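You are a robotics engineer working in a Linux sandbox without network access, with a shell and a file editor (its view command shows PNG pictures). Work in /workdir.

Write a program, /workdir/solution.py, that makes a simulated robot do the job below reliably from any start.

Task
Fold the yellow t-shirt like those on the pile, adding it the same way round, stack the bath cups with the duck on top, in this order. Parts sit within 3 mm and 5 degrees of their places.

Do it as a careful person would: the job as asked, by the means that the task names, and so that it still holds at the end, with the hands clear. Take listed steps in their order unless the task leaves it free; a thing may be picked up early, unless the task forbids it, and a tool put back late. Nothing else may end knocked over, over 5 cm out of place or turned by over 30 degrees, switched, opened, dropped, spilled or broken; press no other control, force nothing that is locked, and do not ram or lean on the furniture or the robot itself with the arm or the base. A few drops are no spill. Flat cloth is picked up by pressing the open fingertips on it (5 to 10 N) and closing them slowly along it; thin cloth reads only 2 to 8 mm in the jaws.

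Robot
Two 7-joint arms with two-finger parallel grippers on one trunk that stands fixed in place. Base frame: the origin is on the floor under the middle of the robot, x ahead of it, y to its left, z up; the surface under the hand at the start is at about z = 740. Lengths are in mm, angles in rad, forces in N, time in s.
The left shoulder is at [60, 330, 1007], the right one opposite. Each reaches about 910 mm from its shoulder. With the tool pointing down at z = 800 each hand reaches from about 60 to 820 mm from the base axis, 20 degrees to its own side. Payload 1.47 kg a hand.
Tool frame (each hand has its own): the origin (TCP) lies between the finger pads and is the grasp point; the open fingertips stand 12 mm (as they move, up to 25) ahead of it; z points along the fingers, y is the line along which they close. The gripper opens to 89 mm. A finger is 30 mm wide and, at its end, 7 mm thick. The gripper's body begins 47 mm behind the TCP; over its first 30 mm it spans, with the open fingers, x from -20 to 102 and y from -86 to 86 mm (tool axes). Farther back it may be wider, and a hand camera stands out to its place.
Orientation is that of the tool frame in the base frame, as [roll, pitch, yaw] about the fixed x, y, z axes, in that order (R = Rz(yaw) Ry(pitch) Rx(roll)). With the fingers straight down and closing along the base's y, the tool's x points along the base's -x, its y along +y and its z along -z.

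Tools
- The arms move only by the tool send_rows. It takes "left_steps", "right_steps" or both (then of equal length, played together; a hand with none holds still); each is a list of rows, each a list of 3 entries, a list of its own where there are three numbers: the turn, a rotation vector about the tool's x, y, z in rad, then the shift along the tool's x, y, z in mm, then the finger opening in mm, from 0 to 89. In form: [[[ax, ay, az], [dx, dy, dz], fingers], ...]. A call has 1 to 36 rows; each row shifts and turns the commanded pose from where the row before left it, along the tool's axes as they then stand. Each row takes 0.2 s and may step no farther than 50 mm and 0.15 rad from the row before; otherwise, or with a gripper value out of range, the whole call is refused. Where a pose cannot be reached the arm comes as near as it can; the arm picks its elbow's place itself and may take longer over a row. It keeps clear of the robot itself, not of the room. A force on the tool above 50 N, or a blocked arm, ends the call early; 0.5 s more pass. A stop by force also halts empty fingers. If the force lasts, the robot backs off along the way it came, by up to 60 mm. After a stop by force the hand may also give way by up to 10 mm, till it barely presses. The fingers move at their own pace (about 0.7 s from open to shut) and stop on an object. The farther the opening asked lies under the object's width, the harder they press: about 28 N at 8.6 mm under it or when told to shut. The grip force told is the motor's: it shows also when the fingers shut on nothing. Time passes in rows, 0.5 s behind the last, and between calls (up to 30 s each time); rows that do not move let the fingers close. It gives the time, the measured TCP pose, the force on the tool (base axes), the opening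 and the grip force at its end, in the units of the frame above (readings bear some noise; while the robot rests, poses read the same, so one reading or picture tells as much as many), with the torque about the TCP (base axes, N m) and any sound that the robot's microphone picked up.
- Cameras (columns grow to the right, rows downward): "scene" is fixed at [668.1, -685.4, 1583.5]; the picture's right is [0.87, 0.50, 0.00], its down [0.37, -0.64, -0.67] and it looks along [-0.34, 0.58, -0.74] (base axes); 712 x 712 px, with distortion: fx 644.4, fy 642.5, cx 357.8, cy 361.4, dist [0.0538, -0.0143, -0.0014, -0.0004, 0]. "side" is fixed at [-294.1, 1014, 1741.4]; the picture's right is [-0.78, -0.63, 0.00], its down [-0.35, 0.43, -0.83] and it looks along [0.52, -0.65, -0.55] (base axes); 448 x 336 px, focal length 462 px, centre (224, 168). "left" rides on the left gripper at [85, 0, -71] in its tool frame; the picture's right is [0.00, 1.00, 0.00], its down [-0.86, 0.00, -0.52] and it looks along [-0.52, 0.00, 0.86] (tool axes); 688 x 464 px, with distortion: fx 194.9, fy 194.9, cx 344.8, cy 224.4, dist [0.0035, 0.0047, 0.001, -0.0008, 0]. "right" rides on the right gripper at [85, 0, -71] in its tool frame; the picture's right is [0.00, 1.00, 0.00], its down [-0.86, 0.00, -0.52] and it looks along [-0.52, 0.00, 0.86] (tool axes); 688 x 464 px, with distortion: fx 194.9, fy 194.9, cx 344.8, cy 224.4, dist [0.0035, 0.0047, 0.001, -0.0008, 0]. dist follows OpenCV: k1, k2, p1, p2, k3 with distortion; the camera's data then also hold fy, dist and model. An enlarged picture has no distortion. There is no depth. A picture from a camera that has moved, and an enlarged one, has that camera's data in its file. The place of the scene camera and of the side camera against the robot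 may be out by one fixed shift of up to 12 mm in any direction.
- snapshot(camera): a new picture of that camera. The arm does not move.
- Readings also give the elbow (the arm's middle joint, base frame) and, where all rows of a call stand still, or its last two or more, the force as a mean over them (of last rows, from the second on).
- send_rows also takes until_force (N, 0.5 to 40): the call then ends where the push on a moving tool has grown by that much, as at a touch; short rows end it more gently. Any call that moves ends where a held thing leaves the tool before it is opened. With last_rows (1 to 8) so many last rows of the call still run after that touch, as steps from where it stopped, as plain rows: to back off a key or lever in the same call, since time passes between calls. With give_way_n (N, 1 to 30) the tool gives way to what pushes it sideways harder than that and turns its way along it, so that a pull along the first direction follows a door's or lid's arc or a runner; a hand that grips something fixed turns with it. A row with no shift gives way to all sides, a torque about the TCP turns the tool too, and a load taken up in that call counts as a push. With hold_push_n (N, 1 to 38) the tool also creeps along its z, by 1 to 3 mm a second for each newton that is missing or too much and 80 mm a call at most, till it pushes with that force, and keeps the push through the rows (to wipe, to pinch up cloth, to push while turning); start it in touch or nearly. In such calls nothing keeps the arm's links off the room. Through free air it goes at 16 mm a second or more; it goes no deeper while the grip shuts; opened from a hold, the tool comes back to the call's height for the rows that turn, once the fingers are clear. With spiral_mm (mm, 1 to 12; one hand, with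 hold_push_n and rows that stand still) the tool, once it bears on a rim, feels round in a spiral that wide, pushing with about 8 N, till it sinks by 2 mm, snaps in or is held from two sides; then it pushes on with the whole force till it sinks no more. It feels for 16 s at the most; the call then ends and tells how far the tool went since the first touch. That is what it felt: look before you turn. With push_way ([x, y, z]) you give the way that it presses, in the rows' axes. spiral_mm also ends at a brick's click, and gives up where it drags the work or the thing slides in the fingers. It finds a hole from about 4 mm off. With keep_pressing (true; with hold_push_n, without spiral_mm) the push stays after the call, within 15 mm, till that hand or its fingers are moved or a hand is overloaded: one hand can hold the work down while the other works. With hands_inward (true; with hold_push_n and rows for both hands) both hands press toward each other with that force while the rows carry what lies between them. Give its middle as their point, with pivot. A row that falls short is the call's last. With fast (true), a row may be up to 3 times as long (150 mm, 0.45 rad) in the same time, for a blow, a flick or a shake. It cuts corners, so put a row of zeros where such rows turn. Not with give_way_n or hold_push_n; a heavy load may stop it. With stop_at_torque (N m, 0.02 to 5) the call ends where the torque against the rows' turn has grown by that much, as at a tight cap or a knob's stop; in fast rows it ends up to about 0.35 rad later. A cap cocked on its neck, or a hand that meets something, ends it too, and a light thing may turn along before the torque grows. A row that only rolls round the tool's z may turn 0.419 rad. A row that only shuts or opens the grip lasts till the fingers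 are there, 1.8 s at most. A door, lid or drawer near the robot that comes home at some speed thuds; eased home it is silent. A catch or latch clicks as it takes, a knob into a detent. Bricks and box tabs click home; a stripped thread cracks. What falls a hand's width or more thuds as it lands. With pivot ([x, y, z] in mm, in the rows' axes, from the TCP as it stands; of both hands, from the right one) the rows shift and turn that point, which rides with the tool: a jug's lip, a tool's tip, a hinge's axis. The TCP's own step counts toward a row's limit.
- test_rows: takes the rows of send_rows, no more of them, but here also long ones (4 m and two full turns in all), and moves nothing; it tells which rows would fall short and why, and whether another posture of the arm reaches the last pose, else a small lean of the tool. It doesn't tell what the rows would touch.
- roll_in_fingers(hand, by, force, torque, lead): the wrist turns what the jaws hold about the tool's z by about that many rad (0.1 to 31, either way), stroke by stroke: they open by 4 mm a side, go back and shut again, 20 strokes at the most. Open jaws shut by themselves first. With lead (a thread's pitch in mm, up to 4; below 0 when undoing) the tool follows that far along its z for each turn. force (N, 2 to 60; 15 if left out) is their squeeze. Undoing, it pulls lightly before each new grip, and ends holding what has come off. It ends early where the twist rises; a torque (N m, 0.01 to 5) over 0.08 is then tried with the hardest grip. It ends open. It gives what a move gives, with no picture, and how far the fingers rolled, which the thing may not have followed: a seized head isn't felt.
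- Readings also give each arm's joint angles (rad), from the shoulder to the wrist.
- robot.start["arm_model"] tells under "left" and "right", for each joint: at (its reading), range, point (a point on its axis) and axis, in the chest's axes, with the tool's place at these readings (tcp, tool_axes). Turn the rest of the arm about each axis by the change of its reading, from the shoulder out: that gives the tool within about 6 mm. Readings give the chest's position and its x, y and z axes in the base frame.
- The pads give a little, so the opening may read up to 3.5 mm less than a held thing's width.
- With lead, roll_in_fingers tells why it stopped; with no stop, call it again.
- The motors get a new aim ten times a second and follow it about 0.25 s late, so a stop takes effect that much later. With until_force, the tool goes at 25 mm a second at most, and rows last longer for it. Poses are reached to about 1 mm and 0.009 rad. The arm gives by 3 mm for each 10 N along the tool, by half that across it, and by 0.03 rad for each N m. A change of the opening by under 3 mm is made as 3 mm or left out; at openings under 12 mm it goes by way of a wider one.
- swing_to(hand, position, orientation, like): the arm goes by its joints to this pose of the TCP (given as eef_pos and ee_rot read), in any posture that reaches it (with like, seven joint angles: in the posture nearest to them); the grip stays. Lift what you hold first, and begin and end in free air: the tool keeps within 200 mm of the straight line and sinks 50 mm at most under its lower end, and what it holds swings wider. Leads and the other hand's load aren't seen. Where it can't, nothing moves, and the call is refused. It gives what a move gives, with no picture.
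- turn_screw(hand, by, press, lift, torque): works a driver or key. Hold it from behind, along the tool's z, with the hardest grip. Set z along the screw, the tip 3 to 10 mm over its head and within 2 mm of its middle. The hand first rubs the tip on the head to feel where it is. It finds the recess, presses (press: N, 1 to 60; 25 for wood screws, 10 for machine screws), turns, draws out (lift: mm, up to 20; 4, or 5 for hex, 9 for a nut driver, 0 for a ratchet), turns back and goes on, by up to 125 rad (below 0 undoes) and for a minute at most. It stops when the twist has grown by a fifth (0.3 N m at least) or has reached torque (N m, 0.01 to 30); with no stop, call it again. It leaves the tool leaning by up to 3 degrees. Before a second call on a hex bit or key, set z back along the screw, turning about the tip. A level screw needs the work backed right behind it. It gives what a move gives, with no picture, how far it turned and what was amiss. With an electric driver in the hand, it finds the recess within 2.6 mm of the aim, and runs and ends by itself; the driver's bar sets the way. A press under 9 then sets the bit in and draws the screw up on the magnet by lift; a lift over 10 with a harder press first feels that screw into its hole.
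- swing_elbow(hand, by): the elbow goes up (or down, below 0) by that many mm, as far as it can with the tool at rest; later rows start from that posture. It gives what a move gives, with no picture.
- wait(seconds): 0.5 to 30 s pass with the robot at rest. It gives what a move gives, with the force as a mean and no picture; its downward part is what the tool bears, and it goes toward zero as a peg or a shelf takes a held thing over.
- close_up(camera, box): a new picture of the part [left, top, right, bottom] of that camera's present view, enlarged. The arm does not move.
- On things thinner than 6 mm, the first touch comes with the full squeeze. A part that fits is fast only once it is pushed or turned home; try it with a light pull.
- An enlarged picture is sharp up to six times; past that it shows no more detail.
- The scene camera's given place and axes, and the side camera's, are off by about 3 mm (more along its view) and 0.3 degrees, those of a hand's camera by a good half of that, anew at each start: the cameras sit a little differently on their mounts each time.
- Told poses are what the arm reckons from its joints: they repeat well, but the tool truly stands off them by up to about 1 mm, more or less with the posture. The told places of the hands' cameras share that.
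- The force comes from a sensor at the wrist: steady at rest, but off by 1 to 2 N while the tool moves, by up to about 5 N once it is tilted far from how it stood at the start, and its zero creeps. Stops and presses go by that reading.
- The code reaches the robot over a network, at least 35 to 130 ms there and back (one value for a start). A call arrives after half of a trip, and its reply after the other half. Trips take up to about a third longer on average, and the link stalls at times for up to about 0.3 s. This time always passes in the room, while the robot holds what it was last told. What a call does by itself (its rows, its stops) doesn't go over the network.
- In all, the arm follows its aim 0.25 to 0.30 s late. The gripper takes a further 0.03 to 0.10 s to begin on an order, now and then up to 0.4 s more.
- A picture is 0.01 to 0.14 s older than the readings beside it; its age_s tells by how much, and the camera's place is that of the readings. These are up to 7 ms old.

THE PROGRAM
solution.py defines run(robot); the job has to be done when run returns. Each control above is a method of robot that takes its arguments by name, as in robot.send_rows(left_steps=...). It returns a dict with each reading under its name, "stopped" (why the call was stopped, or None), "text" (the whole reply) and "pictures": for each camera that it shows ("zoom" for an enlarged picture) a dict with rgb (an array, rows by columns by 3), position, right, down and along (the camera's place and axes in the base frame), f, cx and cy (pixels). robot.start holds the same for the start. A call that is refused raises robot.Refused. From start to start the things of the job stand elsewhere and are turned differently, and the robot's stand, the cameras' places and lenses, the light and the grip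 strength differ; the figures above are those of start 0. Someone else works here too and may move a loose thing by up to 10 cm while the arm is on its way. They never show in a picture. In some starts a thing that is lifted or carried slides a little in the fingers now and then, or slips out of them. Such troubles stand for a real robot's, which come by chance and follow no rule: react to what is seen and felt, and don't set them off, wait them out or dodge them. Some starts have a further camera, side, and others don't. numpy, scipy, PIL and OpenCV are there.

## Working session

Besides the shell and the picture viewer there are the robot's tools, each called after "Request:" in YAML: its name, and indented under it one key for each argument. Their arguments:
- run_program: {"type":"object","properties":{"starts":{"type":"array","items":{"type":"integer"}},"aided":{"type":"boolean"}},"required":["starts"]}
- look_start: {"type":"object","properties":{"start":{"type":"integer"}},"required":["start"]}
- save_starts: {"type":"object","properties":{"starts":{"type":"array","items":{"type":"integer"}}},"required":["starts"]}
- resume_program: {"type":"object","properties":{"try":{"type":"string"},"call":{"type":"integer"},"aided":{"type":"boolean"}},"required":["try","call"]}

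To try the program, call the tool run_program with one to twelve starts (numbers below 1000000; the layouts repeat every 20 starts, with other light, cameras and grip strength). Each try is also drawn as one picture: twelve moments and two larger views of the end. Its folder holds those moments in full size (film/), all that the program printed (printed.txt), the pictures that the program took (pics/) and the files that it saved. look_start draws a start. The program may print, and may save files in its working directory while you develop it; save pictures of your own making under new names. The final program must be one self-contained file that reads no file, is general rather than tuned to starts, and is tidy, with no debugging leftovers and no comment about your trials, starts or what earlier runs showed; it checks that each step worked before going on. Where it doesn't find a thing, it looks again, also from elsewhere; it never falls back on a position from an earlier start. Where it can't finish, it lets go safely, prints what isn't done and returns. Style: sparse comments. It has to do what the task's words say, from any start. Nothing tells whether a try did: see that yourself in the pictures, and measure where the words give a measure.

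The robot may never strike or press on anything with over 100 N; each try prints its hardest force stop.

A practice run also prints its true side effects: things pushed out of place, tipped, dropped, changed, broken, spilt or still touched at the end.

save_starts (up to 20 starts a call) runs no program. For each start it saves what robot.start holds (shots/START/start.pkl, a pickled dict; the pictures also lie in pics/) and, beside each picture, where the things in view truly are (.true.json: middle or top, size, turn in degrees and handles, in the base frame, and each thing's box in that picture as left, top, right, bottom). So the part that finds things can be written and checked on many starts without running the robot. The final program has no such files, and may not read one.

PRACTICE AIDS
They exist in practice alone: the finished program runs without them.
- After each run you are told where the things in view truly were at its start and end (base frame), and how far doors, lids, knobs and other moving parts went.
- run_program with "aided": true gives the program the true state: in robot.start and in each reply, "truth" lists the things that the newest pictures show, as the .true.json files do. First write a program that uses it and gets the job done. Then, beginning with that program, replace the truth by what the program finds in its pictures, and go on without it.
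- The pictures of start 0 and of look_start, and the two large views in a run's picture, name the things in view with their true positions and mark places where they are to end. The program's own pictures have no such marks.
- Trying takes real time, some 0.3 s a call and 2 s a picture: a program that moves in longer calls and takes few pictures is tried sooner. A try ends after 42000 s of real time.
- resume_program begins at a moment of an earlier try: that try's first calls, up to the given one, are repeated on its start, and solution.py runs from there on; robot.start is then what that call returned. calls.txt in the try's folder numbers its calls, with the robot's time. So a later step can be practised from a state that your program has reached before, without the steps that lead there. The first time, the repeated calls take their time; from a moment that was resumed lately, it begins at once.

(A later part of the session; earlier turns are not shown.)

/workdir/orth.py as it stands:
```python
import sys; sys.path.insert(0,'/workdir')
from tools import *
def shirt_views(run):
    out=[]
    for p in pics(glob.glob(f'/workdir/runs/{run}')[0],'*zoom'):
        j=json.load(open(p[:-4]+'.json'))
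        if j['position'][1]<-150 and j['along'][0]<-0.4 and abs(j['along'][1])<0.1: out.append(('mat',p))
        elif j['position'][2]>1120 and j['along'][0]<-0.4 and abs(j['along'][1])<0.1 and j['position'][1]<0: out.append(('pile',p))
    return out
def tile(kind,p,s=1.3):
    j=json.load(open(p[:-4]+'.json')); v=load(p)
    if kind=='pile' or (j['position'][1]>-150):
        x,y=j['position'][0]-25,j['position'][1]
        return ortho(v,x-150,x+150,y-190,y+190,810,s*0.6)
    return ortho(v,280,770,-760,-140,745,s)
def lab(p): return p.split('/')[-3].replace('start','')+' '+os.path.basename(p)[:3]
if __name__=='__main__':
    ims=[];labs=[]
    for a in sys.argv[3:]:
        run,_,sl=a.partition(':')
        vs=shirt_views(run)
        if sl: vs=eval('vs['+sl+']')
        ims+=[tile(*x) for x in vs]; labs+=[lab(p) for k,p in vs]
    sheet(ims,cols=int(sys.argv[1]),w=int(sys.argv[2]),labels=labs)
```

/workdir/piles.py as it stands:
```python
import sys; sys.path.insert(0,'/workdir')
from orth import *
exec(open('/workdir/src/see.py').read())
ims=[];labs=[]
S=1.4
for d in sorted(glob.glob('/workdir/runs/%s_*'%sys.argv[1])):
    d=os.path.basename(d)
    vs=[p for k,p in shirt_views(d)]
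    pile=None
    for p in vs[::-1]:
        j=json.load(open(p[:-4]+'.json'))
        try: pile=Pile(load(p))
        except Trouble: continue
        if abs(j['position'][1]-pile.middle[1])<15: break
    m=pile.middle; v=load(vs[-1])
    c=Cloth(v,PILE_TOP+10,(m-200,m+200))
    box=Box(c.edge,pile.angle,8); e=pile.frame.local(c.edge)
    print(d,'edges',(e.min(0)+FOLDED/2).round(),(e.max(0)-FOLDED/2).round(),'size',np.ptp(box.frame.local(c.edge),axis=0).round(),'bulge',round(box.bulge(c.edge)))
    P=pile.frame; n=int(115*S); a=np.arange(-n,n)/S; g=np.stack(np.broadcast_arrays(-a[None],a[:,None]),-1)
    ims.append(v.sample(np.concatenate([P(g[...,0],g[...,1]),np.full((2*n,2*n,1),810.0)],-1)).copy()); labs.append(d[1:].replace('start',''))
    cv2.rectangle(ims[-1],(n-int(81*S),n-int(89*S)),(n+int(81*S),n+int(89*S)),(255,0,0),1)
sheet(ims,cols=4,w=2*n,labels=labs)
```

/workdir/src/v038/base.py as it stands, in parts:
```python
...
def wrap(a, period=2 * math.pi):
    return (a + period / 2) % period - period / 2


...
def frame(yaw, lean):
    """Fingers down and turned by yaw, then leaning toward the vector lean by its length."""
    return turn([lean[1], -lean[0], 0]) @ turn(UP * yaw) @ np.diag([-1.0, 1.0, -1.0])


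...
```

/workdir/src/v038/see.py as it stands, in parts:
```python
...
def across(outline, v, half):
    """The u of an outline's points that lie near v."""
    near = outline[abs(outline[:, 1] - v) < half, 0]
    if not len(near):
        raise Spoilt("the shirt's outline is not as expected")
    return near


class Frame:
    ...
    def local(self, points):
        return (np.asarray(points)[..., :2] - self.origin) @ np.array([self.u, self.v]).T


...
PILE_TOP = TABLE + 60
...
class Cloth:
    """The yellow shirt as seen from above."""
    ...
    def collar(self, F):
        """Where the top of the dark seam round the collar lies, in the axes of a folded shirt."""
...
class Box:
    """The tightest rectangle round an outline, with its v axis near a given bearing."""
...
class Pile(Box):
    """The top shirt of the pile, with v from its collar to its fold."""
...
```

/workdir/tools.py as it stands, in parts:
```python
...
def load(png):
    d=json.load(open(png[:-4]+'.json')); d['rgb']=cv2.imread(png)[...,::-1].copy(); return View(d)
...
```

Request:
run_program:
  starts: [49,50,51,52,53,54,55,56,57,58,59,60]

```text
start 49: the program ran to its end; ended at 458 s after 244 calls; force stops 0; side effects: none; picture: runs/038_start49/film.png
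truly, at the start (base frame, mm): yellow t-shirt middle [416.0, -413.0, 762.0], its own corners (two of the hem, then the upper outer ends) [[443.0, -366.0, 742.0], [473.0, -426.0, 742.0], [445.0, -461.0, 741.0], [350.0, -334.0, 741.0]], the middle of its top edge [423.0, -442.0, 770.0], 28% lying open; orange bath cup middle [349.0, 219.0, 756.0], turned 92.0 degrees; green bath cup middle [698.0, 21.0, 756.0], turned 122.0 degrees; teal bath cup middle [568.0, 223.0, 756.0], turned 120.0 degrees; blue bath cup middle [364.0, 123.0, 756.0], turned 114.0 degrees; purple bath cup middle [716.0, 99.0, 756.0], turned 71.0 degrees; toy duck middle [441.0, 214.0, 760.0], turned -52.0 degrees; folded pink t-shirt middle [511.0, -57.0, 790.0], turned -84.0 degrees; folded cream t-shirt middle [515.0, -60.0, 770.0], turned -82.0 degrees; red bath cup middle [500.0, 130.0, 756.0], turned 90.0 degrees; folded blue t-shirt middle [520.0, -55.0, 750.0], turned -85.0 degrees; red square bottle middle [485.0, 525.0, 792.0], turned -87.0 degrees
truly, at the end (base frame, mm): yellow t-shirt middle [497.0, -56.0, 813.0], its own corners (two of the hem, then the upper outer ends) [[582.0, -5.0, 802.0], [580.0, -94.0, 808.0], [506.0, -25.0, 818.0], [496.0, -64.0, 805.0]], the middle of its top edge [581.0, -40.0, 814.0], 27% lying open; orange bath cup middle [500.0, 131.0, 786.0], turned 60.0 degrees; green bath cup middle [500.0, 130.0, 816.0], turned 129.0 degrees; teal bath cup middle [500.0, 130.0, 846.0], turned 78.0 degrees; blue bath cup middle [499.0, 130.0, 876.0], turned 88.0 degrees; purple bath cup middle [500.0, 130.0, 906.0], turned 38.0 degrees; toy duck middle [500.0, 130.0, 943.0], turned -139.0 degrees; red bath cup middle [500.0, 130.0, 756.0], turned 90.0 degrees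; red square bottle middle [485.0, 525.0, 792.0], turned -87.0 degrees

start 50: the program ran to its end; ended at 450 s after 232 calls; force stops 0; side effects: none; picture: runs/038_start50/film.png
truly, at the start (base frame, mm): yellow t-shirt middle [416.0, -413.0, 762.0], its own corners (two of the hem, then the upper outer ends) [[443.0, -366.0, 742.0], [473.0, -426.0, 742.0], [445.0, -461.0, 741.0], [350.0, -334.0, 741.0]], the middle of its top edge [423.0, -442.0, 770.0], 28% lying open; orange bath cup middle [351.0, 214.0, 756.0], turned 96.0 degrees; green bath cup middle [759.0, 122.0, 756.0], turned 88.0 degrees; teal bath cup middle [625.0, 151.0, 756.0], turned 63.0 degrees; blue bath cup middle [391.0, 25.0, 756.0], turned 72.0 degrees; purple bath cup middle [611.0, 245.0, 756.0], turned 89.0 degrees; toy duck middle [506.0, 208.0, 760.0], turned -74.0 degrees; red bath cup middle [500.0, 130.0, 756.0], turned 90.0 degrees; folded pink t-shirt middle [622.0, -58.0, 790.0], turned -129.0 degrees; folded cream t-shirt middle [617.0, -63.0, 770.0], turned -128.0 degrees; folded blue t-shirt middle [625.0, -61.0, 750.0], turned -131.0 degrees; red square bottle middle [485.0, 525.0, 792.0], turned -87.0 degrees; blue square bottle middle [575.0, 525.0, 792.0], turned -84.0 degrees
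truly, at the end (base frame, mm): yellow t-shirt middle [615.0, -41.0, 813.0], its own corners (two of the hem, then the upper outer ends) [[720.0, -57.0, 809.0], [652.0, -121.0, 808.0], [655.0, -30.0, 820.0], [604.0, -49.0, 811.0]], the middle of its top edge [680.0, -101.0, 806.0], 28% lying open; orange bath cup middle [500.0, 130.0, 786.0], turned 65.0 degrees; green bath cup middle [500.0, 130.0, 816.0], turned 52.0 degrees; teal bath cup middle [500.0, 130.0, 846.0], turned 56.0 degrees; blue bath cup middle [500.0, 131.0, 876.0], turned 64.0 degrees; purple bath cup middle [500.0, 130.0, 906.0], turned 45.0 degrees; toy duck middle [500.0, 129.0, 943.0], turned 24.0 degrees; red bath cup middle [500.0, 130.0, 756.0], turned 90.0 degrees; red square bottle middle [485.0, 525.0, 792.0], turned -87.0 degrees

start 51: the program ran to its end; ended at 463 s after 231 calls; force stops 0; side effects: none; picture: runs/038_start51/film.png
truly, at the start (base frame, mm): yellow t-shirt middle [412.0, -392.0, 773.0], its own corners (two of the hem, then the upper outer ends) [[467.0, -362.0, 742.0], [420.0, -375.0, 742.0], [335.0, -342.0, 744.0], [445.0, -494.0, 741.0]], the middle of its top edge [334.0, -435.0, 750.0], 24% lying open; orange bath cup middle [364.0, 207.0, 756.0], turned 72.0 degrees; green bath cup middle [740.0, 58.0, 756.0], turned 74.0 degrees; teal bath cup middle [661.0, 102.0, 756.0], turned 116.0 degrees; blue bath cup middle [361.0, 62.0, 756.0], turned 74.0 degrees; purple bath cup middle [684.0, 219.0, 756.0], turned 127.0 degrees; toy duck middle [483.0, 220.0, 760.0], turned -49.0 degrees; red bath cup middle [500.0, 130.0, 756.0], turned 90.0 degrees; folded pink t-shirt middle [628.0, -114.0, 790.0], turned -55.0 degrees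; folded cream t-shirt middle [633.0, -121.0, 770.0], turned -53.0 degrees; folded blue t-shirt middle [634.0, -113.0, 750.0], turned -56.0 degrees; red square bottle middle [485.0, 525.0, 792.0], turned -87.0 degrees
truly, at the end (base frame, mm): yellow t-shirt middle [616.0, -124.0, 812.0], its own corners (two of the hem, then the upper outer ends) [[657.0, -23.0, 802.0], [725.0, -110.0, 802.0], [601.0, -96.0, 817.0], [621.0, -143.0, 805.0]], the middle of its top edge [682.0, -76.0, 809.0], 29% lying open; orange bath cup middle [501.0, 130.0, 786.0], turned 46.0 degrees; green bath cup middle [500.0, 130.0, 816.0], turned 25.0 degrees; teal bath cup middle [500.0, 130.0, 846.0], turned 91.0 degrees; blue bath cup middle [500.0, 130.0, 876.0], turned 64.0 degrees; purple bath cup middle [499.0, 131.0, 906.0], turned 79.0 degrees; toy duck middle [501.0, 130.0, 943.0], turned -145.0 degrees; red bath cup middle [500.0, 130.0, 756.0], turned 90.0 degrees; red square bottle middle [485.0, 525.0, 792.0], turned -87.0 degrees

start 52: the program ran to its end; ended at 813 s after 405 calls; force stops 0; side effects: none; picture: runs/038_start52/film.png
truly, at the start (base frame, mm): yellow t-shirt middle [416.0, -413.0, 762.0], its own corners (two of the hem, then the upper outer ends) [[443.0, -366.0, 742.0], [473.0, -426.0, 742.0], [445.0, -461.0, 741.0], [350.0, -334.0, 741.0]], the middle of its top edge [423.0, -442.0, 770.0], 28% lying open; orange bath cup middle [376.0, 199.0, 756.0], turned 82.0 degrees; green bath cup middle [630.0, 135.0, 756.0], turned 107.0 degrees; teal bath cup middle [531.0, 205.0, 756.0], turned 86.0 degrees; blue bath cup middle [420.0, 47.0, 756.0], turned 114.0 degrees; purple bath cup middle [716.0, 210.0, 756.0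], turned 67.0 degrees; toy duck middle [460.0, 230.0, 760.0], turned -60.0 degrees; red bath cup middle [500.0, 130.0, 756.0], turned 90.0 degrees; folded pink t-shirt middle [588.0, -94.0, 790.0], turned -65.0 degrees; folded cream t-shirt middle [592.0, -97.0, 770.0], turned -64.0 degrees; folded blue t-shirt middle [594.0, -88.0, 750.0], turned -66.0 degrees; red square bottle middle [485.0, 525.0, 792.0], turned -87.0 degrees
truly, at the end (base frame, mm): yellow t-shirt middle [569.0, -97.0, 812.0], its own corners (two of the hem, then the upper outer ends) [[618.0, -13.0, 803.0], [671.0, -91.0, 807.0], [562.0, -60.0, 821.0], [582.0, -119.0, 809.0]], the middle of its top edge [645.0, -55.0, 810.0], 27% lying open; orange bath cup middle [500.0, 130.0, 786.0], turned 51.0 degrees; green bath cup middle [500.0, 130.0, 816.0], turned 74.0 degrees; teal bath cup middle [500.0, 130.0, 846.0], turned 13.0 degrees; blue bath cup middle [500.0, 130.0, 876.0], turned 104.0 degrees; purple bath cup middle [500.0, 130.0, 906.0], turned 25.0 degrees; toy duck middle [500.0, 131.0, 943.0], turned -149.0 degrees; red bath cup middle [500.0, 130.0, 756.0], turned 90.0 degrees; red square bottle middle [485.0, 525.0, 792.0], turned -87.0 degrees

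start 53: the program ran to its end; ended at 838 s after 409 calls; force stops 0; side effects: none; picture: runs/038_start53/film.png
truly, at the start (base frame, mm): yellow t-shirt middle [428.0, -417.0, 773.0], its own corners (two of the hem, then the upper outer ends) [[373.0, -448.0, 742.0], [420.0, -435.0, 742.0], [505.0, -468.0, 744.0], [396.0, -316.0, 741.0]], the middle of its top edge [506.0, -375.0, 750.0], 24% lying open; orange bath cup middle [365.0, 206.0, 756.0], turned 76.0 degrees; green bath cup middle [593.0, 29.0, 756.0], turned 89.0 degrees; teal bath cup middle [562.0, 226.0, 756.0], turned 74.0 degrees; blue bath cup middle [375.0, 56.0, 756.0], turned 87.0 degrees; purple bath cup middle [674.0, 176.0, 756.0], turned 99.0 degrees; toy duck middle [479.0, 216.0, 760.0], turned -55.0 degrees; red bath cup middle [500.0, 130.0, 756.0], turned 90.0 degrees; folded pink t-shirt middle [603.0, -121.0, 790.0], turned -105.0 degrees; folded cream t-shirt middle [602.0, -138.0, 770.0], turned -104.0 degrees; folded blue t-shirt middle [608.0, -133.0, 750.0], turned -107.0 degrees; red square bottle middle [485.0, 525.0, 792.0], turned -87.0 degrees
truly, at the end (base frame, mm): yellow t-shirt middle [582.0, -115.0, 812.0], its own corners (two of the hem, then the upper outer ends) [[670.0, -104.0, 808.0], [653.0, -158.0, 807.0], [612.0, -93.0, 815.0], [573.0, -139.0, 809.0]], the middle of its top edge [664.0, -139.0, 805.0], 29% lying open; orange bath cup middle [500.0, 130.0, 786.0], turned 45.0 degrees; green bath cup middle [500.0, 131.0, 816.0], turned -35.0 degrees; teal bath cup middle [500.0, 130.0, 846.0], turned 25.0 degrees; blue bath cup middle [500.0, 130.0, 876.0], turned 75.0 degrees; purple bath cup middle [499.0, 130.0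, 906.0], turned 59.0 degrees; toy duck middle [500.0, 130.0, 943.0], turned 35.0 degrees; red bath cup middle [500.0, 130.0, 756.0], turned 90.0 degrees; red square bottle middle [485.0, 525.0, 792.0], turned -87.0 degrees; folded pink t-shirt middle [603.0, -121.0, 790.0], turned -105.0 degrees

start 54: the program ran to its end; ended at 729 s after 376 calls; force stops 0; side effects: none; picture: runs/038_start54/film.png
truly, at the start (base frame, mm): yellow t-shirt middle [424.0, -397.0, 762.0], its own corners (two of the hem, then the upper outer ends) [[397.0, -444.0, 742.0], [367.0, -384.0, 742.0], [395.0, -349.0, 741.0], [491.0, -475.0, 741.0]], the middle of its top edge [417.0, -368.0, 770.0], 28% lying open; orange bath cup middle [368.0, 207.0, 756.0], turned 88.0 degrees; green bath cup middle [721.0, 148.0, 756.0], turned 110.0 degrees; teal bath cup middle [626.0, 159.0, 756.0], turned 100.0 degrees; blue bath cup middle [356.0, 136.0, 756.0], turned 87.0 degrees; purple bath cup middle [673.0, 238.0, 756.0], turned 97.0 degrees; toy duck middle [570.0, 234.0, 760.0], turned -59.0 degrees; red bath cup middle [500.0, 130.0, 756.0], turned 90.0 degrees; folded pink t-shirt middle [584.0, -59.0, 790.0], turned -71.0 degrees; folded cream t-shirt middle [588.0, -61.0, 770.0], turned -70.0 degrees; folded blue t-shirt middle [592.0, -53.0, 750.0], turned -73.0 degrees; red square bottle middle [485.0, 525.0, 792.0], turned -87.0 degrees; blue square bottle middle [575.0, 525.0, 792.0], turned -84.0 degrees
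truly, at the end (base frame, mm): yellow t-shirt middle [574.0, -64.0, 812.0], its own corners (two of the hem, then the upper outer ends) [[651.0, 4.0, 811.0], [673.0, -73.0, 805.0], [566.0, -34.0, 817.0], [575.0, -97.0, 810.0]], the middle of its top edge [656.0, -35.0, 809.0], 27% lying open; orange bath cup middle [501.0, 130.0, 786.0], turned 92.0 degrees; green bath cup middle [501.0, 130.0, 816.0], turned 73.0 degrees; teal bath cup middle [501.0, 130.0, 846.0], turned 68.0 degrees; blue bath cup middle [500.0, 130.0, 876.0], turned 68.0 degrees; purple bath cup middle [500.0, 130.0, 906.0], turned 51.0 degrees; toy duck middle [501.0, 128.0, 943.0], turned -138.0 degrees; red bath cup middle [500.0, 130.0, 756.0], turned 90.0 degrees; red square bottle middle [485.0, 525.0, 792.0], turned -87.0 degrees

start 55: the program ran to its end; ended at 920 s after 440 calls; force stops 0; side effects: none; picture: runs/038_start55/film.png
truly, at the start (base frame, mm): yellow t-shirt middle [412.0, -392.0, 773.0], its own corners (two of the hem, then the upper outer ends) [[467.0, -362.0, 742.0], [420.0, -375.0, 742.0], [335.0, -342.0, 744.0], [445.0, -494.0, 741.0]], the middle of its top edge [334.0, -435.0, 750.0], 24% lying open; orange bath cup middle [365.0, 220.0, 756.0], turned 93.0 degrees; green bath cup middle [728.0, 149.0, 756.0], turned 117.0 degrees; teal bath cup middle [653.0, 108.0, 756.0], turned 91.0 degrees; blue bath cup middle [394.0, 129.0, 756.0], turned 81.0 degrees; purple bath cup middle [572.0, 134.0, 756.0], turned 119.0 degrees; toy duck middle [564.0, 216.0, 760.0], turned -65.0 degrees; pump spout middle [484.0, 685.0, 751.0], turned 10.0 degrees; pump spout middle [488.0, 603.0, 751.0], turned 25.0 degrees; red square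 bottle middle [485.0, 525.0, 792.0], turned -87.0 degrees; pump spout middle [478.0, 768.0, 751.0], turned -15.0 degrees; blue square bottle middle [575.0, 525.0, 792.0], turned -84.0 degrees; bottle caddy middle [590.0, 710.0, 757.0], turned -90.0 degrees; screw collar middle [474.0, 848.0, 748.0], turned 90.0 degrees; cream square bottle middle [665.0, 525.0, 792.0], turned -99.0 degrees; folded pink t-shirt middle [470.0, -38.0, 790.0], turned -87.0 degrees
truly, at the end (base frame, mm): yellow t-shirt middle [443.0, -39.0, 813.0], its own corners (two of the hem, then the upper outer ends) [[545.0, 13.0, 811.0], [532.0, -45.0, 802.0], [444.0, -14.0, 817.0], [421.0, -47.0, 811.0]], the middle of its top edge [527.0, -46.0, 815.0], 26% lying open; orange bath cup middle [500.0, 130.0, 786.0], turned 59.0 degrees; green bath cup middle [501.0, 130.0, 816.0], turned 71.0 degrees; teal bath cup middle [501.0, 130.0, 846.0], turned 56.0 degrees; blue bath cup middle [500.0, 131.0, 876.0], turned -27.0 degrees; purple bath cup middle [500.0, 131.0, 906.0], turned 65.0 degrees; toy duck middle [500.0, 131.0, 943.0], turned -141.0 degrees; red bath cup middle [500.0, 130.0, 756.0], turned 90.0 degrees; red square bottle middle [485.0, 525.0, 792.0], turned -87.0 degrees; folded pink t-shirt middle [470.0, -38.0, 790.0], turned -87.0 degrees

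start 56: the program ran to its end; ended at 483 s after 252 calls; force stops 0; side effects: none; picture: runs/038_start56/film.png
truly, at the start (base frame, mm): yellow t-shirt middle [424.0, -397.0, 762.0], its own corners (two of the hem, then the upper outer ends) [[397.0, -444.0, 742.0], [367.0, -384.0, 742.0], [395.0, -349.0, 741.0], [491.0, -475.0, 741.0]], the middle of its top edge [417.0, -368.0, 770.0], 28% lying open; orange bath cup middle [368.0, 216.0, 756.0], turned 96.0 degrees; green bath cup middle [717.0, 0.0, 756.0], turned 92.0 degrees; teal bath cup middle [603.0, 156.0, 756.0], turned 76.0 degrees; blue bath cup middle [374.0, 90.0, 756.0], turned 68.0 degrees; purple bath cup middle [566.0, 235.0, 756.0], turned 91.0 degrees; toy duck middle [480.0, 219.0, 760.0], turned -53.0 degrees; folded pink t-shirt middle [532.0, -22.0, 790.0], turned -83.0 degrees; folded cream t-shirt middle [537.0, -24.0, 770.0], turned -82.0 degrees; folded blue t-shirt middle [541.0, -19.0, 750.0], turned -85.0 degrees; red bath cup middle [500.0, 130.0, 756.0], turned 90.0 degrees
truly, at the end (base frame, mm): yellow t-shirt middle [523.0, -16.0, 812.0], its own corners (two of the hem, then the upper outer ends) [[611.0, 47.0, 814.0], [599.0, -33.0, 814.0], [531.0, 28.0, 814.0], [541.0, -54.0, 815.0]], the middle of its top edge [607.0, -1.0, 812.0], 27% lying open; orange bath cup middle [500.0, 130.0, 786.0], turned 62.0 degrees; green bath cup middle [501.0, 131.0, 816.0], turned 38.0 degrees; teal bath cup middle [500.0, 130.0, 846.0], turned -38.0 degrees; blue bath cup middle [500.0, 130.0, 876.0], turned 175.0 degrees; purple bath cup middle [500.0, 130.0, 906.0], turned 49.0 degrees; toy duck middle [499.0, 130.0, 943.0], turned 40.0 degrees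; red bath cup middle [500.0, 130.0, 756.0], turned 90.0 degrees; red square bottle middle [485.0, 525.0, 792.0], turned -87.0 degrees; folded pink t-shirt middle [532.0, -22.0, 790.0], turned -84.0 degrees

start 57: the program ran to its end; ended at 698 s after 356 calls; force stops 0; side effects: none; picture: runs/038_start57/film.png
truly, at the start (base frame, mm): yellow t-shirt middle [428.0, -417.0, 773.0], its own corners (two of the hem, then the upper outer ends) [[373.0, -448.0, 742.0], [420.0, -435.0, 742.0], [505.0, -468.0, 744.0], [396.0, -316.0, 741.0]], the middle of its top edge [506.0, -375.0, 750.0], 24% lying open; orange bath cup middle [351.0, 202.0, 756.0], turned 92.0 degrees; green bath cup middle [699.0, 92.0, 756.0], turned 90.0 degrees; teal bath cup middle [575.0, 125.0, 756.0], turned 82.0 degrees; blue bath cup middle [358.0, 88.0, 756.0], turned 109.0 degrees; purple bath cup middle [647.0, 216.0, 756.0], turned 111.0 degrees; toy duck middle [511.0, 235.0, 760.0], turned -69.0 degrees; folded pink t-shirt middle [484.0, -69.0, 790.0], turned -112.0 degrees; red bath cup middle [500.0, 130.0, 756.0], turned 90.0 degrees; folded cream t-shirt middle [482.0, -84.0, 770.0], turned -111.0 degrees; folded blue t-shirt middle [489.0, -79.0, 750.0], turned -113.0 degrees
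truly, at the end (base frame, mm): yellow t-shirt middle [468.0, -66.0, 812.0], its own corners (two of the hem, then the upper outer ends) [[566.0, -48.0, 802.0], [520.0, -156.0, 805.0], [494.0, -38.0, 816.0], [466.0, -96.0, 806.0]], the middle of its top edge [552.0, -89.0, 805.0], 29% lying open; orange bath cup middle [499.0, 130.0, 786.0], turned 63.0 degrees; green bath cup middle [500.0, 129.0, 816.0], turned 58.0 degrees; teal bath cup middle [500.0, 130.0, 846.0], turned 51.0 degrees; blue bath cup middle [500.0, 130.0, 876.0], turned 47.0 degrees; purple bath cup middle [500.0, 130.0, 906.0], turned 69.0 degrees; toy duck middle [500.0, 129.0, 943.0], turned 40.0 degrees; red bath cup middle [500.0, 130.0, 756.0], turned 90.0 degrees; red square bottle middle [485.0, 525.0, 792.0], turned -87.0 degrees

start 58: the program ran to its end; ended at 467 s after 249 calls; force stops 0; side effects: none; picture: runs/038_start58/film.png
truly, at the start (base frame, mm): yellow t-shirt middle [416.0, -413.0, 762.0], its own corners (two of the hem, then the upper outer ends) [[443.0, -366.0, 742.0], [473.0, -426.0, 742.0], [445.0, -461.0, 741.0], [350.0, -334.0, 741.0]], the middle of its top edge [423.0, -442.0, 770.0], 28% lying open; orange bath cup middle [365.0, 193.0, 756.0], turned 99.0 degrees; green bath cup middle [674.0, 22.0, 756.0], turned 111.0 degrees; teal bath cup middle [596.0, 115.0, 756.0], turned 59.0 degrees; blue bath cup middle [392.0, 87.0, 756.0], turned 90.0 degrees; purple bath cup middle [600.0, 204.0, 756.0], turned 93.0 degrees; toy duck middle [459.0, 224.0, 760.0], turned -82.0 degrees; red bath cup middle [500.0, 130.0, 756.0], turned 90.0 degrees; folded pink t-shirt middle [449.0, -52.0, 790.0], turned -86.0 degrees;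 folded cream t-shirt middle [453.0, -56.0, 770.0], turned -85.0 degrees; folded blue t-shirt middle [458.0, -51.0, 750.0], turned -88.0 degrees
truly, at the end (base frame, mm): yellow t-shirt middle [434.0, -50.0, 813.0], its own corners (two of the hem, then the upper outer ends) [[527.0, -4.0, 802.0], [515.0, -92.0, 802.0], [449.0, -10.0, 818.0], [424.0, -79.0, 815.0]], the middle of its top edge [520.0, -38.0, 811.0], 26% lying open; orange bath cup middle [500.0, 130.0, 786.0], turned 69.0 degrees; green bath cup middle [500.0, 130.0, 816.0], turned 85.0 degrees; teal bath cup middle [499.0, 130.0, 846.0], turned 13.0 degrees; blue bath cup middle [499.0, 130.0, 876.0], turned -40.0 degrees; purple bath cup middle [499.0, 130.0, 906.0], turned 53.0 degrees; toy duck middle [499.0, 130.0, 943.0], turned -141.0 degrees; red bath cup middle [500.0, 130.0, 756.0], turned 90.0 degrees; red square bottle middle [485.0, 525.0, 792.0], turned -87.0 degrees; folded pink t-shirt middle [449.0, -52.0, 790.0], turned -86.0 degrees

start 59: the program ran to its end; ended at 479 s after 254 calls; force stops 0; side effects: none; picture: runs/038_start59/film.png
truly, at the start (base frame, mm): yellow t-shirt middle [412.0, -392.0, 773.0], its own corners (two of the hem, then the upper outer ends) [[467.0, -362.0, 742.0], [420.0, -375.0, 742.0], [335.0, -342.0, 744.0], [445.0, -494.0, 741.0]], the middle of its top edge [334.0, -435.0, 750.0], 24% lying open; orange bath cup middle [367.0, 207.0, 756.0], turned 98.0 degrees; green bath cup middle [726.0, 167.0, 756.0], turned 112.0 degrees; teal bath cup middle [615.0, 122.0, 756.0], turned 59.0 degrees; blue bath cup middle [467.0, 46.0, 756.0], turned 86.0 degrees; purple bath cup middle [551.0, 223.0, 756.0],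 turned 78.0 degrees; toy duck middle [460.0, 220.0, 760.0], turned -37.0 degrees; pump spout middle [484.0, 685.0, 751.0], turned 10.0 degrees; pump spout middle [488.0, 603.0, 751.0], turned 25.0 degrees; red square bottle middle [485.0, 525.0, 792.0], turned -87.0 degrees; pump spout middle [478.0, 768.0, 751.0], turned -15.0 degrees; bottle caddy middle [590.0, 710.0, 757.0], turned -90.0 degrees; blue square bottle middle [575.0, 525.0, 792.0], turned -84.0 degrees; screw collar middle [474.0, 848.0, 748.0], turned 90.0 degrees; cream square bottle middle [665.0, 525.0, 792.0], turned -99.0 degrees; folded pink t-shirt middle [629.0, -104.0, 790.0], turned -91.0 degrees
truly, at the end (base frame, mm): yellow t-shirt middle [617.0, -96.0, 813.0], its own corners (two of the hem, then the upper outer ends) [[706.0, -55.0, 803.0], [694.0, -125.0, 808.0], [631.0, -67.0, 816.0], [626.0, -113.0, 810.0]], the middle of its top edge [705.0, -89.0, 811.0], 28% lying open; orange bath cup middle [501.0, 130.0, 786.0], turned 67.0 degrees; green bath cup middle [501.0, 130.0, 816.0], turned 73.0 degrees; teal bath cup middle [500.0, 130.0, 846.0], turned 26.0 degrees; blue bath cup middle [500.0, 130.0, 876.0], turned 126.0 degrees; purple bath cup middle [500.0, 129.0, 906.0], turned 16.0 degrees; toy duck middle [500.0, 129.0, 943.0], turned -146.0 degrees; red bath cup middle [500.0, 130.0, 756.0], turned 90.0 degrees; red square bottle middle [485.0, 525.0, 792.0], turned -87.0 degrees

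start 60: the program ran to its end; ended at 443 s after 237 calls; force stops 0; side effects: none; picture: runs/038_start60/film.png
truly, at the start (base frame, mm): yellow t-shirt middle [416.0, -413.0, 762.0], its own corners (two of the hem, then the upper outer ends) [[443.0, -366.0, 742.0], [473.0, -426.0, 742.0], [445.0, -461.0, 741.0], [350.0, -334.0, 741.0]], the middle of its top edge [423.0, -442.0, 770.0], 28% lying open; orange bath cup middle [378.0, 224.0, 756.0], turned 90.0 degrees; green bath cup middle [700.0, 110.0, 756.0], turned 119.0 degrees; teal bath cup middle [620.0, 116.0, 756.0], turned 79.0 degrees; blue bath cup middle [422.0, 141.0, 756.0], turned 116.0 degrees; purple bath cup middle [639.0, 215.0, 756.0], turned 89.0 degrees; toy duck middle [564.0, 225.0, 760.0], turned -34.0 degrees; red bath cup middle [500.0, 130.0, 756.0], turned 90.0 degrees; folded pink t-shirt middle [453.0, -49.0, 790.0], turned -110.0 degrees; folded cream t-shirt middle [451.0, -65.0, 770.0], turned -108.0 degrees; folded blue t-shirt middle [458.0, -60.0, 750.0], turned -111.0 degrees
truly, at the end (base frame, mm): yellow t-shirt middle [437.0, -37.0, 811.0], its own corners (two of the hem, then the upper outer ends) [[532.0, -21.0, 812.0], [508.0, -97.0, 807.0], [456.0, -8.0, 812.0], [431.0, -59.0, 808.0]], the middle of its top edge [526.0, -56.0, 806.0], 29% lying open; orange bath cup middle [501.0, 130.0, 786.0], turned 55.0 degrees; green bath cup middle [501.0, 130.0, 816.0], turned 84.0 degrees; teal bath cup middle [501.0, 130.0, 846.0], turned 47.0 degrees; blue bath cup middle [500.0, 131.0, 876.0], turned 127.0 degrees; purple bath cup middle [500.0, 130.0, 906.0], turned 47.0 degrees; toy duck middle [500.0, 129.0, 943.0], turned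 -139.0 degrees; red bath cup middle [500.0, 130.0, 756.0], turned 90.0 degrees; red square bottle middle [485.0, 525.0, 792.0], turned -87.0 degrees; folded pink t-shirt middle [453.0, -49.0, 790.0], turned -110.0 degrees
```

```bash
cd /workdir; cmp solution.py final_038.py; wc -c runs/038*/printed.txt; python3 piles.py 038
```

```text
0 runs/038_start49/printed.txt
0 runs/038_start50/printed.txt
0 runs/038_start51/printed.txt
0 runs/038_start52/printed.txt
0 runs/038_start53/printed.txt
0 runs/038_start54/printed.txt
0 runs/038_start55/printed.txt
0 runs/038_start56/printed.txt
0 runs/038_start57/printed.txt
0 runs/038_start58/printed.txt
0 runs/038_start59/printed.txt
0 runs/038_start60/printed.txt
0 total
038_start49 edges [7. 5.] [1. 2.] size [157. 174.] bulge 4
038_start50 edges [7. 6.] [9. 4.] size [167. 176.] bulge 3
038_start51 edges [-3.  3.] [0. 4.] size [166. 178.] bulge 5
038_start52 edges [7. 7.] [ 4. 10.] size [160. 180.] bulge 3
038_start53 edges [-4. 14.] [ 1. 11.] size [168. 174.] bulge 2
038_start54 edges [4. 0.] [-6.  0.] size [153. 178.] bulge 2
038_start55 edges [5. 9.] [-6. 12.] size [157. 176.] bulge 5
038_start56 edges [10. -1.] [ 5. -2.] size [150. 177.] bulge 4
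038_start57 edges [-9.  5.] [-4.  5.] size [168. 178.] bulge 1
038_start58 edges [5. 5.] [-4.  2.] size [154. 176.] bulge 6
038_start59 edges [4. 0.] [7. 6.] size [164. 182.] bulge 7
038_start60 edges [5. 1.] [9. 9.] size [167. 184.] bulge 6
```

View /workdir/v/a.jpg

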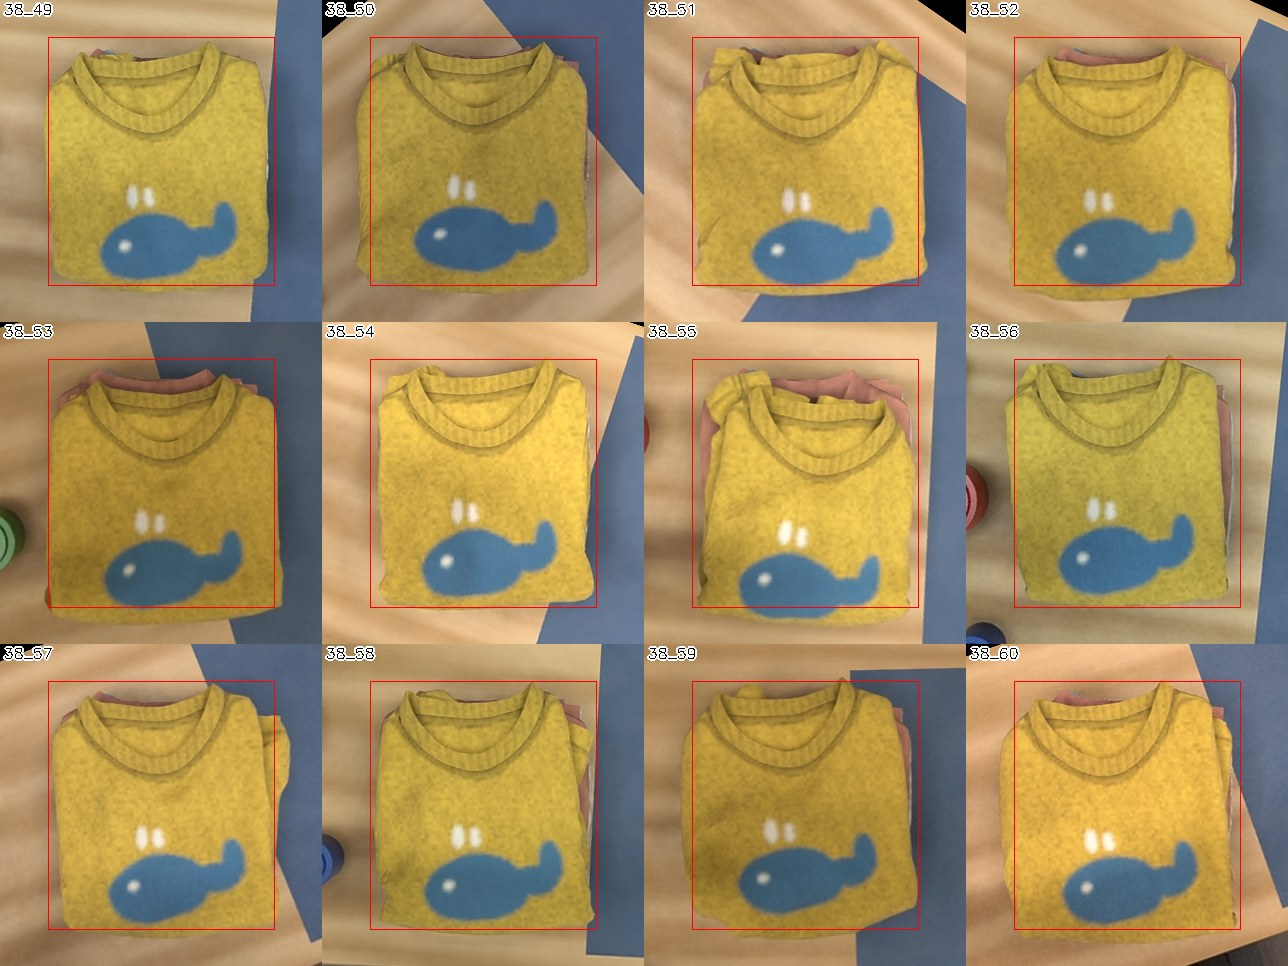

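```bash
cd /workdir && cat > sides.py <<'E'
import sys; sys.path.insert(0,'/workdir')
from orth import *
exec(open('/workdir/src/see.py').read())
for d in sorted(sum([glob.glob('/workdir/runs/%s_*'%r) for r in sys.argv[1:]],[])):
    d=os.path.basename(d)
    vs=[p for k,p in shirt_views(d)]
    for p in vs[::-1]:
        j=json.load(open(p[:-4]+'.json'))
        try: pile=Pile(load(p))
        except Trouble: continue
        if abs(j['position'][1]-pile.middle[1])<15: break
    m=pile.middle
    c=Cloth(load(vs[-1]),PILE_TOP+10,(m-200,m+200))
    box=Box(c.edge,pile.angle,8); e=pile.frame.local(c.edge)
    vv=np.arange(e[:,1].min()+30,e[:,1].max()-14,4)
    s=np.array([(-across(e,v,3).min(),across(e,v,3).max()) for v in vv])
    print(d,'over median',(s.max(0)-np.median(s,0)).round(),'step',abs(s[6:]-s[:-6]).max(0).round(),'out',(abs(box.frame.local(c.edge))-box.size/2).max().round(),'turn',round(math.degrees(wrap(box.angle-pile.angle))),'collar',(c.collar(pile.frame)-(pile.frame.local(box.middle)[0],0)).round())
    if d.endswith('57'): print(s[:,0].round())
E
python3 sides.py 034 038; ls runs/038_start57/film
```

```text
034_start32 over median [4. 2.] step [4. 5.] out 10.0 turn 2 collar [  0. -66.]
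034_start33 over median [1. 1.] step [7. 9.] out 11.0 turn 4 collar [  1. -68.]
034_start34 over median [9. 2.] step [7. 9.] out 7.0 turn 5 collar [ 11. -68.]
034_start35 over median [7. 7.] step [7. 7.] out 9.0 turn 3 collar [ 11. -64.]
034_start36 over median [7. 2.] step [6. 4.] out 6.0 turn 3 collar [  8. -66.]
034_start37 over median [1. 2.] step [6. 4.] out 6.0 turn 1 collar [ -1. -66.]
034_start38 over median [8. 4.] step [9. 9.] out 6.0 turn 6 collar [  5. -66.]
034_start39 over median [10.  4.] step [5. 5.] out 10.0 turn 5 collar [ 17. -62.]
034_start40 over median [1. 1.] step [4. 3.] out 9.0 turn 2 collar [  1. -64.]
034_start41 over median [4. 8.] step [5. 5.] out 6.0 turn 2 collar [ -1. -76.]
034_start42 over median [8. 2.] step [7. 4.] out 8.0 turn 2 collar [ -6. -76.]
034_start43 over median [5. 3.] step [8. 5.] out 7.0 turn -4 collar [ -6. -72.]
038_start49 over median [1. 2.] step [4. 4.] out 7.0 turn 1 collar [  7. -72.]
038_start50 over median [2. 2.] step [2. 6.] out 7.0 turn -1 collar [ -3. -76.]
038_start51 over median [2. 3.] step [ 4. 11.] out 7.0 turn 4 collar [  4. -70.]
038_start52 over median [2. 1.] step [3. 5.] out 10.0 turn 1 collar [  7. -68.]
038_start53 over median [4. 3.] step [3. 3.] out 8.0 turn 1 collar [ -1. -68.]
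038_start54 over median [4. 2.] step [6. 3.] out 9.0 turn 0 collar [  3. -74.]
038_start55 over median [4. 5.] step [11.  5.] out 12.0 turn -6 collar [-13. -56.]
038_start56 over median [5. 4.] step [3. 7.] out 7.0 turn 4 collar [  1. -74.]
038_start57 over median [7. 4.] step [7. 3.] out 9.0 turn 0 collar [  6. -70.]
[87. 88. 90. 90. 90. 90. 89. 89. 89. 89. 87. 85. 83. 82. 82. 81. 81. 81. 81. 81. 81. 80. 80. 80. 79. 80. 81. 82. 82. 84. 84. 83. 84. 83.]
038_start58 over median [4. 2.] step [7. 7.] out 8.0 turn -1 collar [  8. -74.]
038_start59 over median [5. 3.] step [10.  8.] out 6.0 turn 2 collar [  8. -76.]
038_start60 over median [5. 3.] step [ 4. 10.] out 9.0 turn 4 collar [  8. -70.]
00_0s.png
01_26s.png
02_51s.png
03_95s.png
04_126s.png
05_159s.png
06_206s.png
07_265s.png
08_329s.png
09_459s.png
10_575s.png
11_698s.png
```

View /workdir/runs/038_start57/film.png

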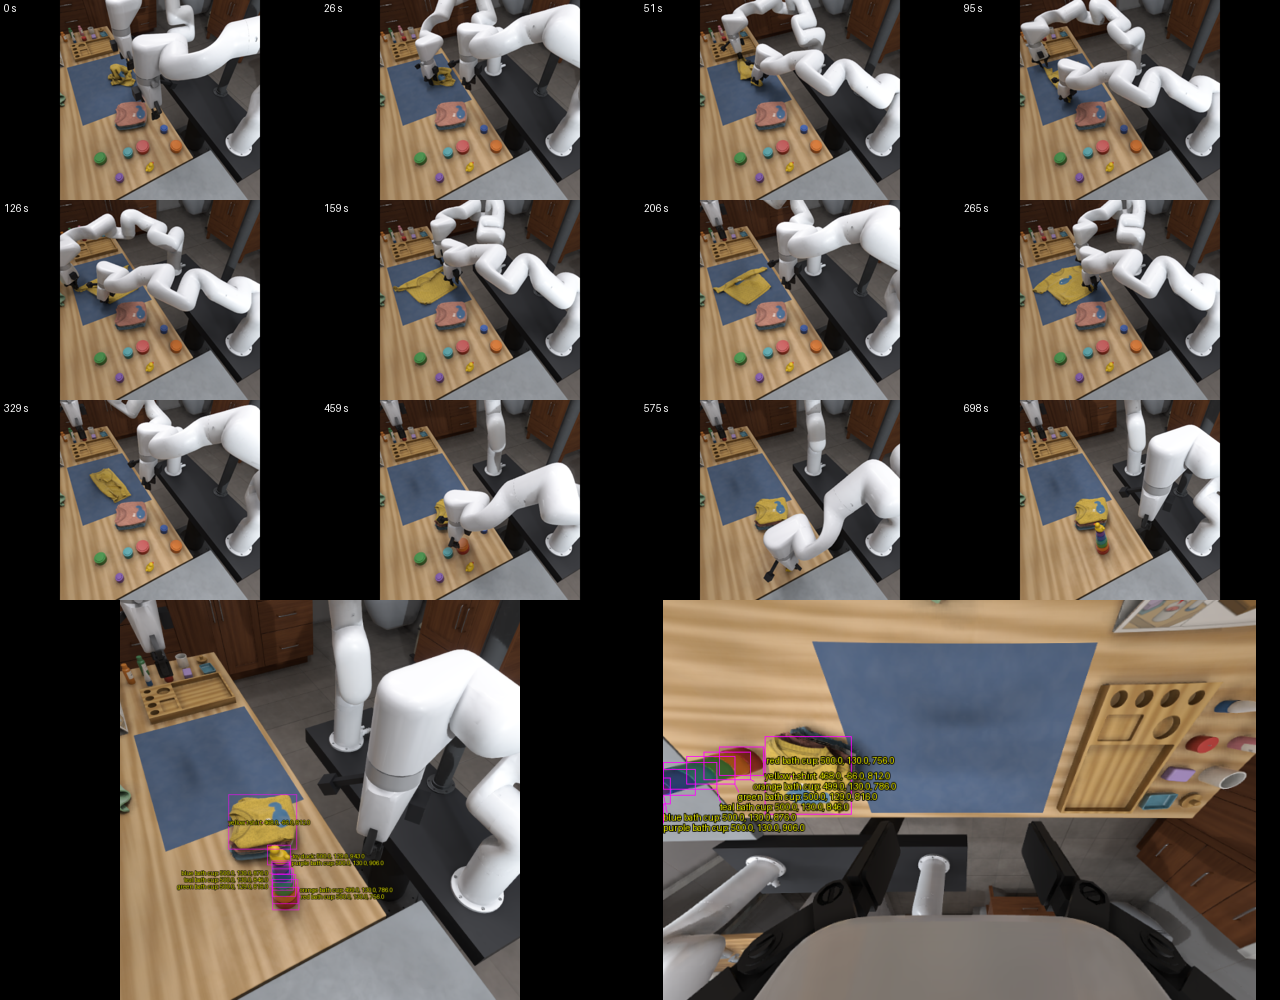

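```bash
cd /workdir && ls runs/038_start49; cat > audit.py <<'E'
import sys,glob,json,os,numpy as np
for d in sorted(glob.glob('/workdir/runs/%s_*'%sys.argv[1])):
    seq=''
    for f in sorted(glob.glob(d+'/pics/*zoom.json')):
        j=json.load(open(f)); p=np.array(j['position']); a=np.array(j['along'])
        if p[1]<-250 and p[2]>1150: c='s'
        elif abs(p[2]-1146)<8 and p[1]>-200 and abs(p[1]-130)>100 : c='P'
        elif p[1]<-150: c='m'
        elif p[2]>1075 and abs(p[0]-560)<15 and p[1]>250: c='|'
        elif p[2]>1070 : c='L'
        else: c='.'
        seq+=c
    print(os.path.basename(d),seq)
E
python3 audit.py 038; python3 - <<'E'
import json,glob
for f in sorted(glob.glob('/workdir/runs/038_start49/pics/*zoom.json'))[:26]:
    print([round(x) for x in json.load(open(f))['position']],end=' ')
E
```

```text
calls.txt
film
film.png
pics
printed.txt
solution.py
038_start49 PsmmmssssssmPsmPP......L...................L.....L..LLL
038_start50 PsmmmssssssmPsmPP......L......................LLL
038_start51 PsmmsssssssmPsmPP...............................
038_start52 PsmmmssssssmPsmPPPPPsmmmsssssssmPsmPP.L.....L.....L........................
038_start53 PsmmsssssssmPsmPPPPPsmmmsssssssmsmPsmPP............................LLL
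038_start54 PsmmmssssssmPsmPPPPPsmmmsssssmPsmPP......L........................L
038_start55 PsmmmsmmssssssssmPsmPPPPPsmmmsssssssmPsmPP.........................L.....L....L
038_start56 PsmmmssssssmPsmPP................L.....L.....L..LLLLL..L
038_start57 PsmsmmssssssssssssmPsmPP.....................L.....L...L.L......LL..LLL..L
038_start58 PsmmmssssssmPsmPP......L...............L.....L....LLL..L
038_start59 PsmmsssssssmPsmPP......L..........L..............LLL..L
038_start60 PsmmmssssssmPsmPP.....................L.....L....L
[540, -65, 1146] [656, -435, 1175] [441, -404, 1086] [414, -255, 1044] [414, -254, 1045] [655, -434, 1176] [656, -434, 1176] [657, -433, 1177] [655, -436, 1177] [656, -435, 1175] [654, -435, 1176] [542, -371, 1086] [539, -65, 1147] [656, -434, 1176] [535, -292, 1087] [536, -55, 1145] [534, -55, 1146] [560, 310, 1066] [426, 190, 897] [512, 114, 896] [512, 114, 896] [552, 61, 926] [561, 309, 1066] [725, 130, 1136] [736, -42, 909] [504, 125, 937] 
```

```bash
cd /workdir && cmp solution.py final_038.py && echo same && wc solution.py && grep -nE "open\(|np\.load|imread|imwrite|pickle|truth|savez|\.save\(" solution.py; grep -n "#" solution.py | head -80; ls
```

```text
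same
 1482  8959 70900 solution.py
__pycache__
allzoom.py
audit.py
digest.sh
duckfit.py
ducks.pkl
final.py
final_038.py
fitshow.py
logs.sh
mk.sh
orth.py
pf.py
pics
piles.py
runs
shots
sides.py
solution.py
src
start0
sub.py
surveys.py
tools.py
v
```

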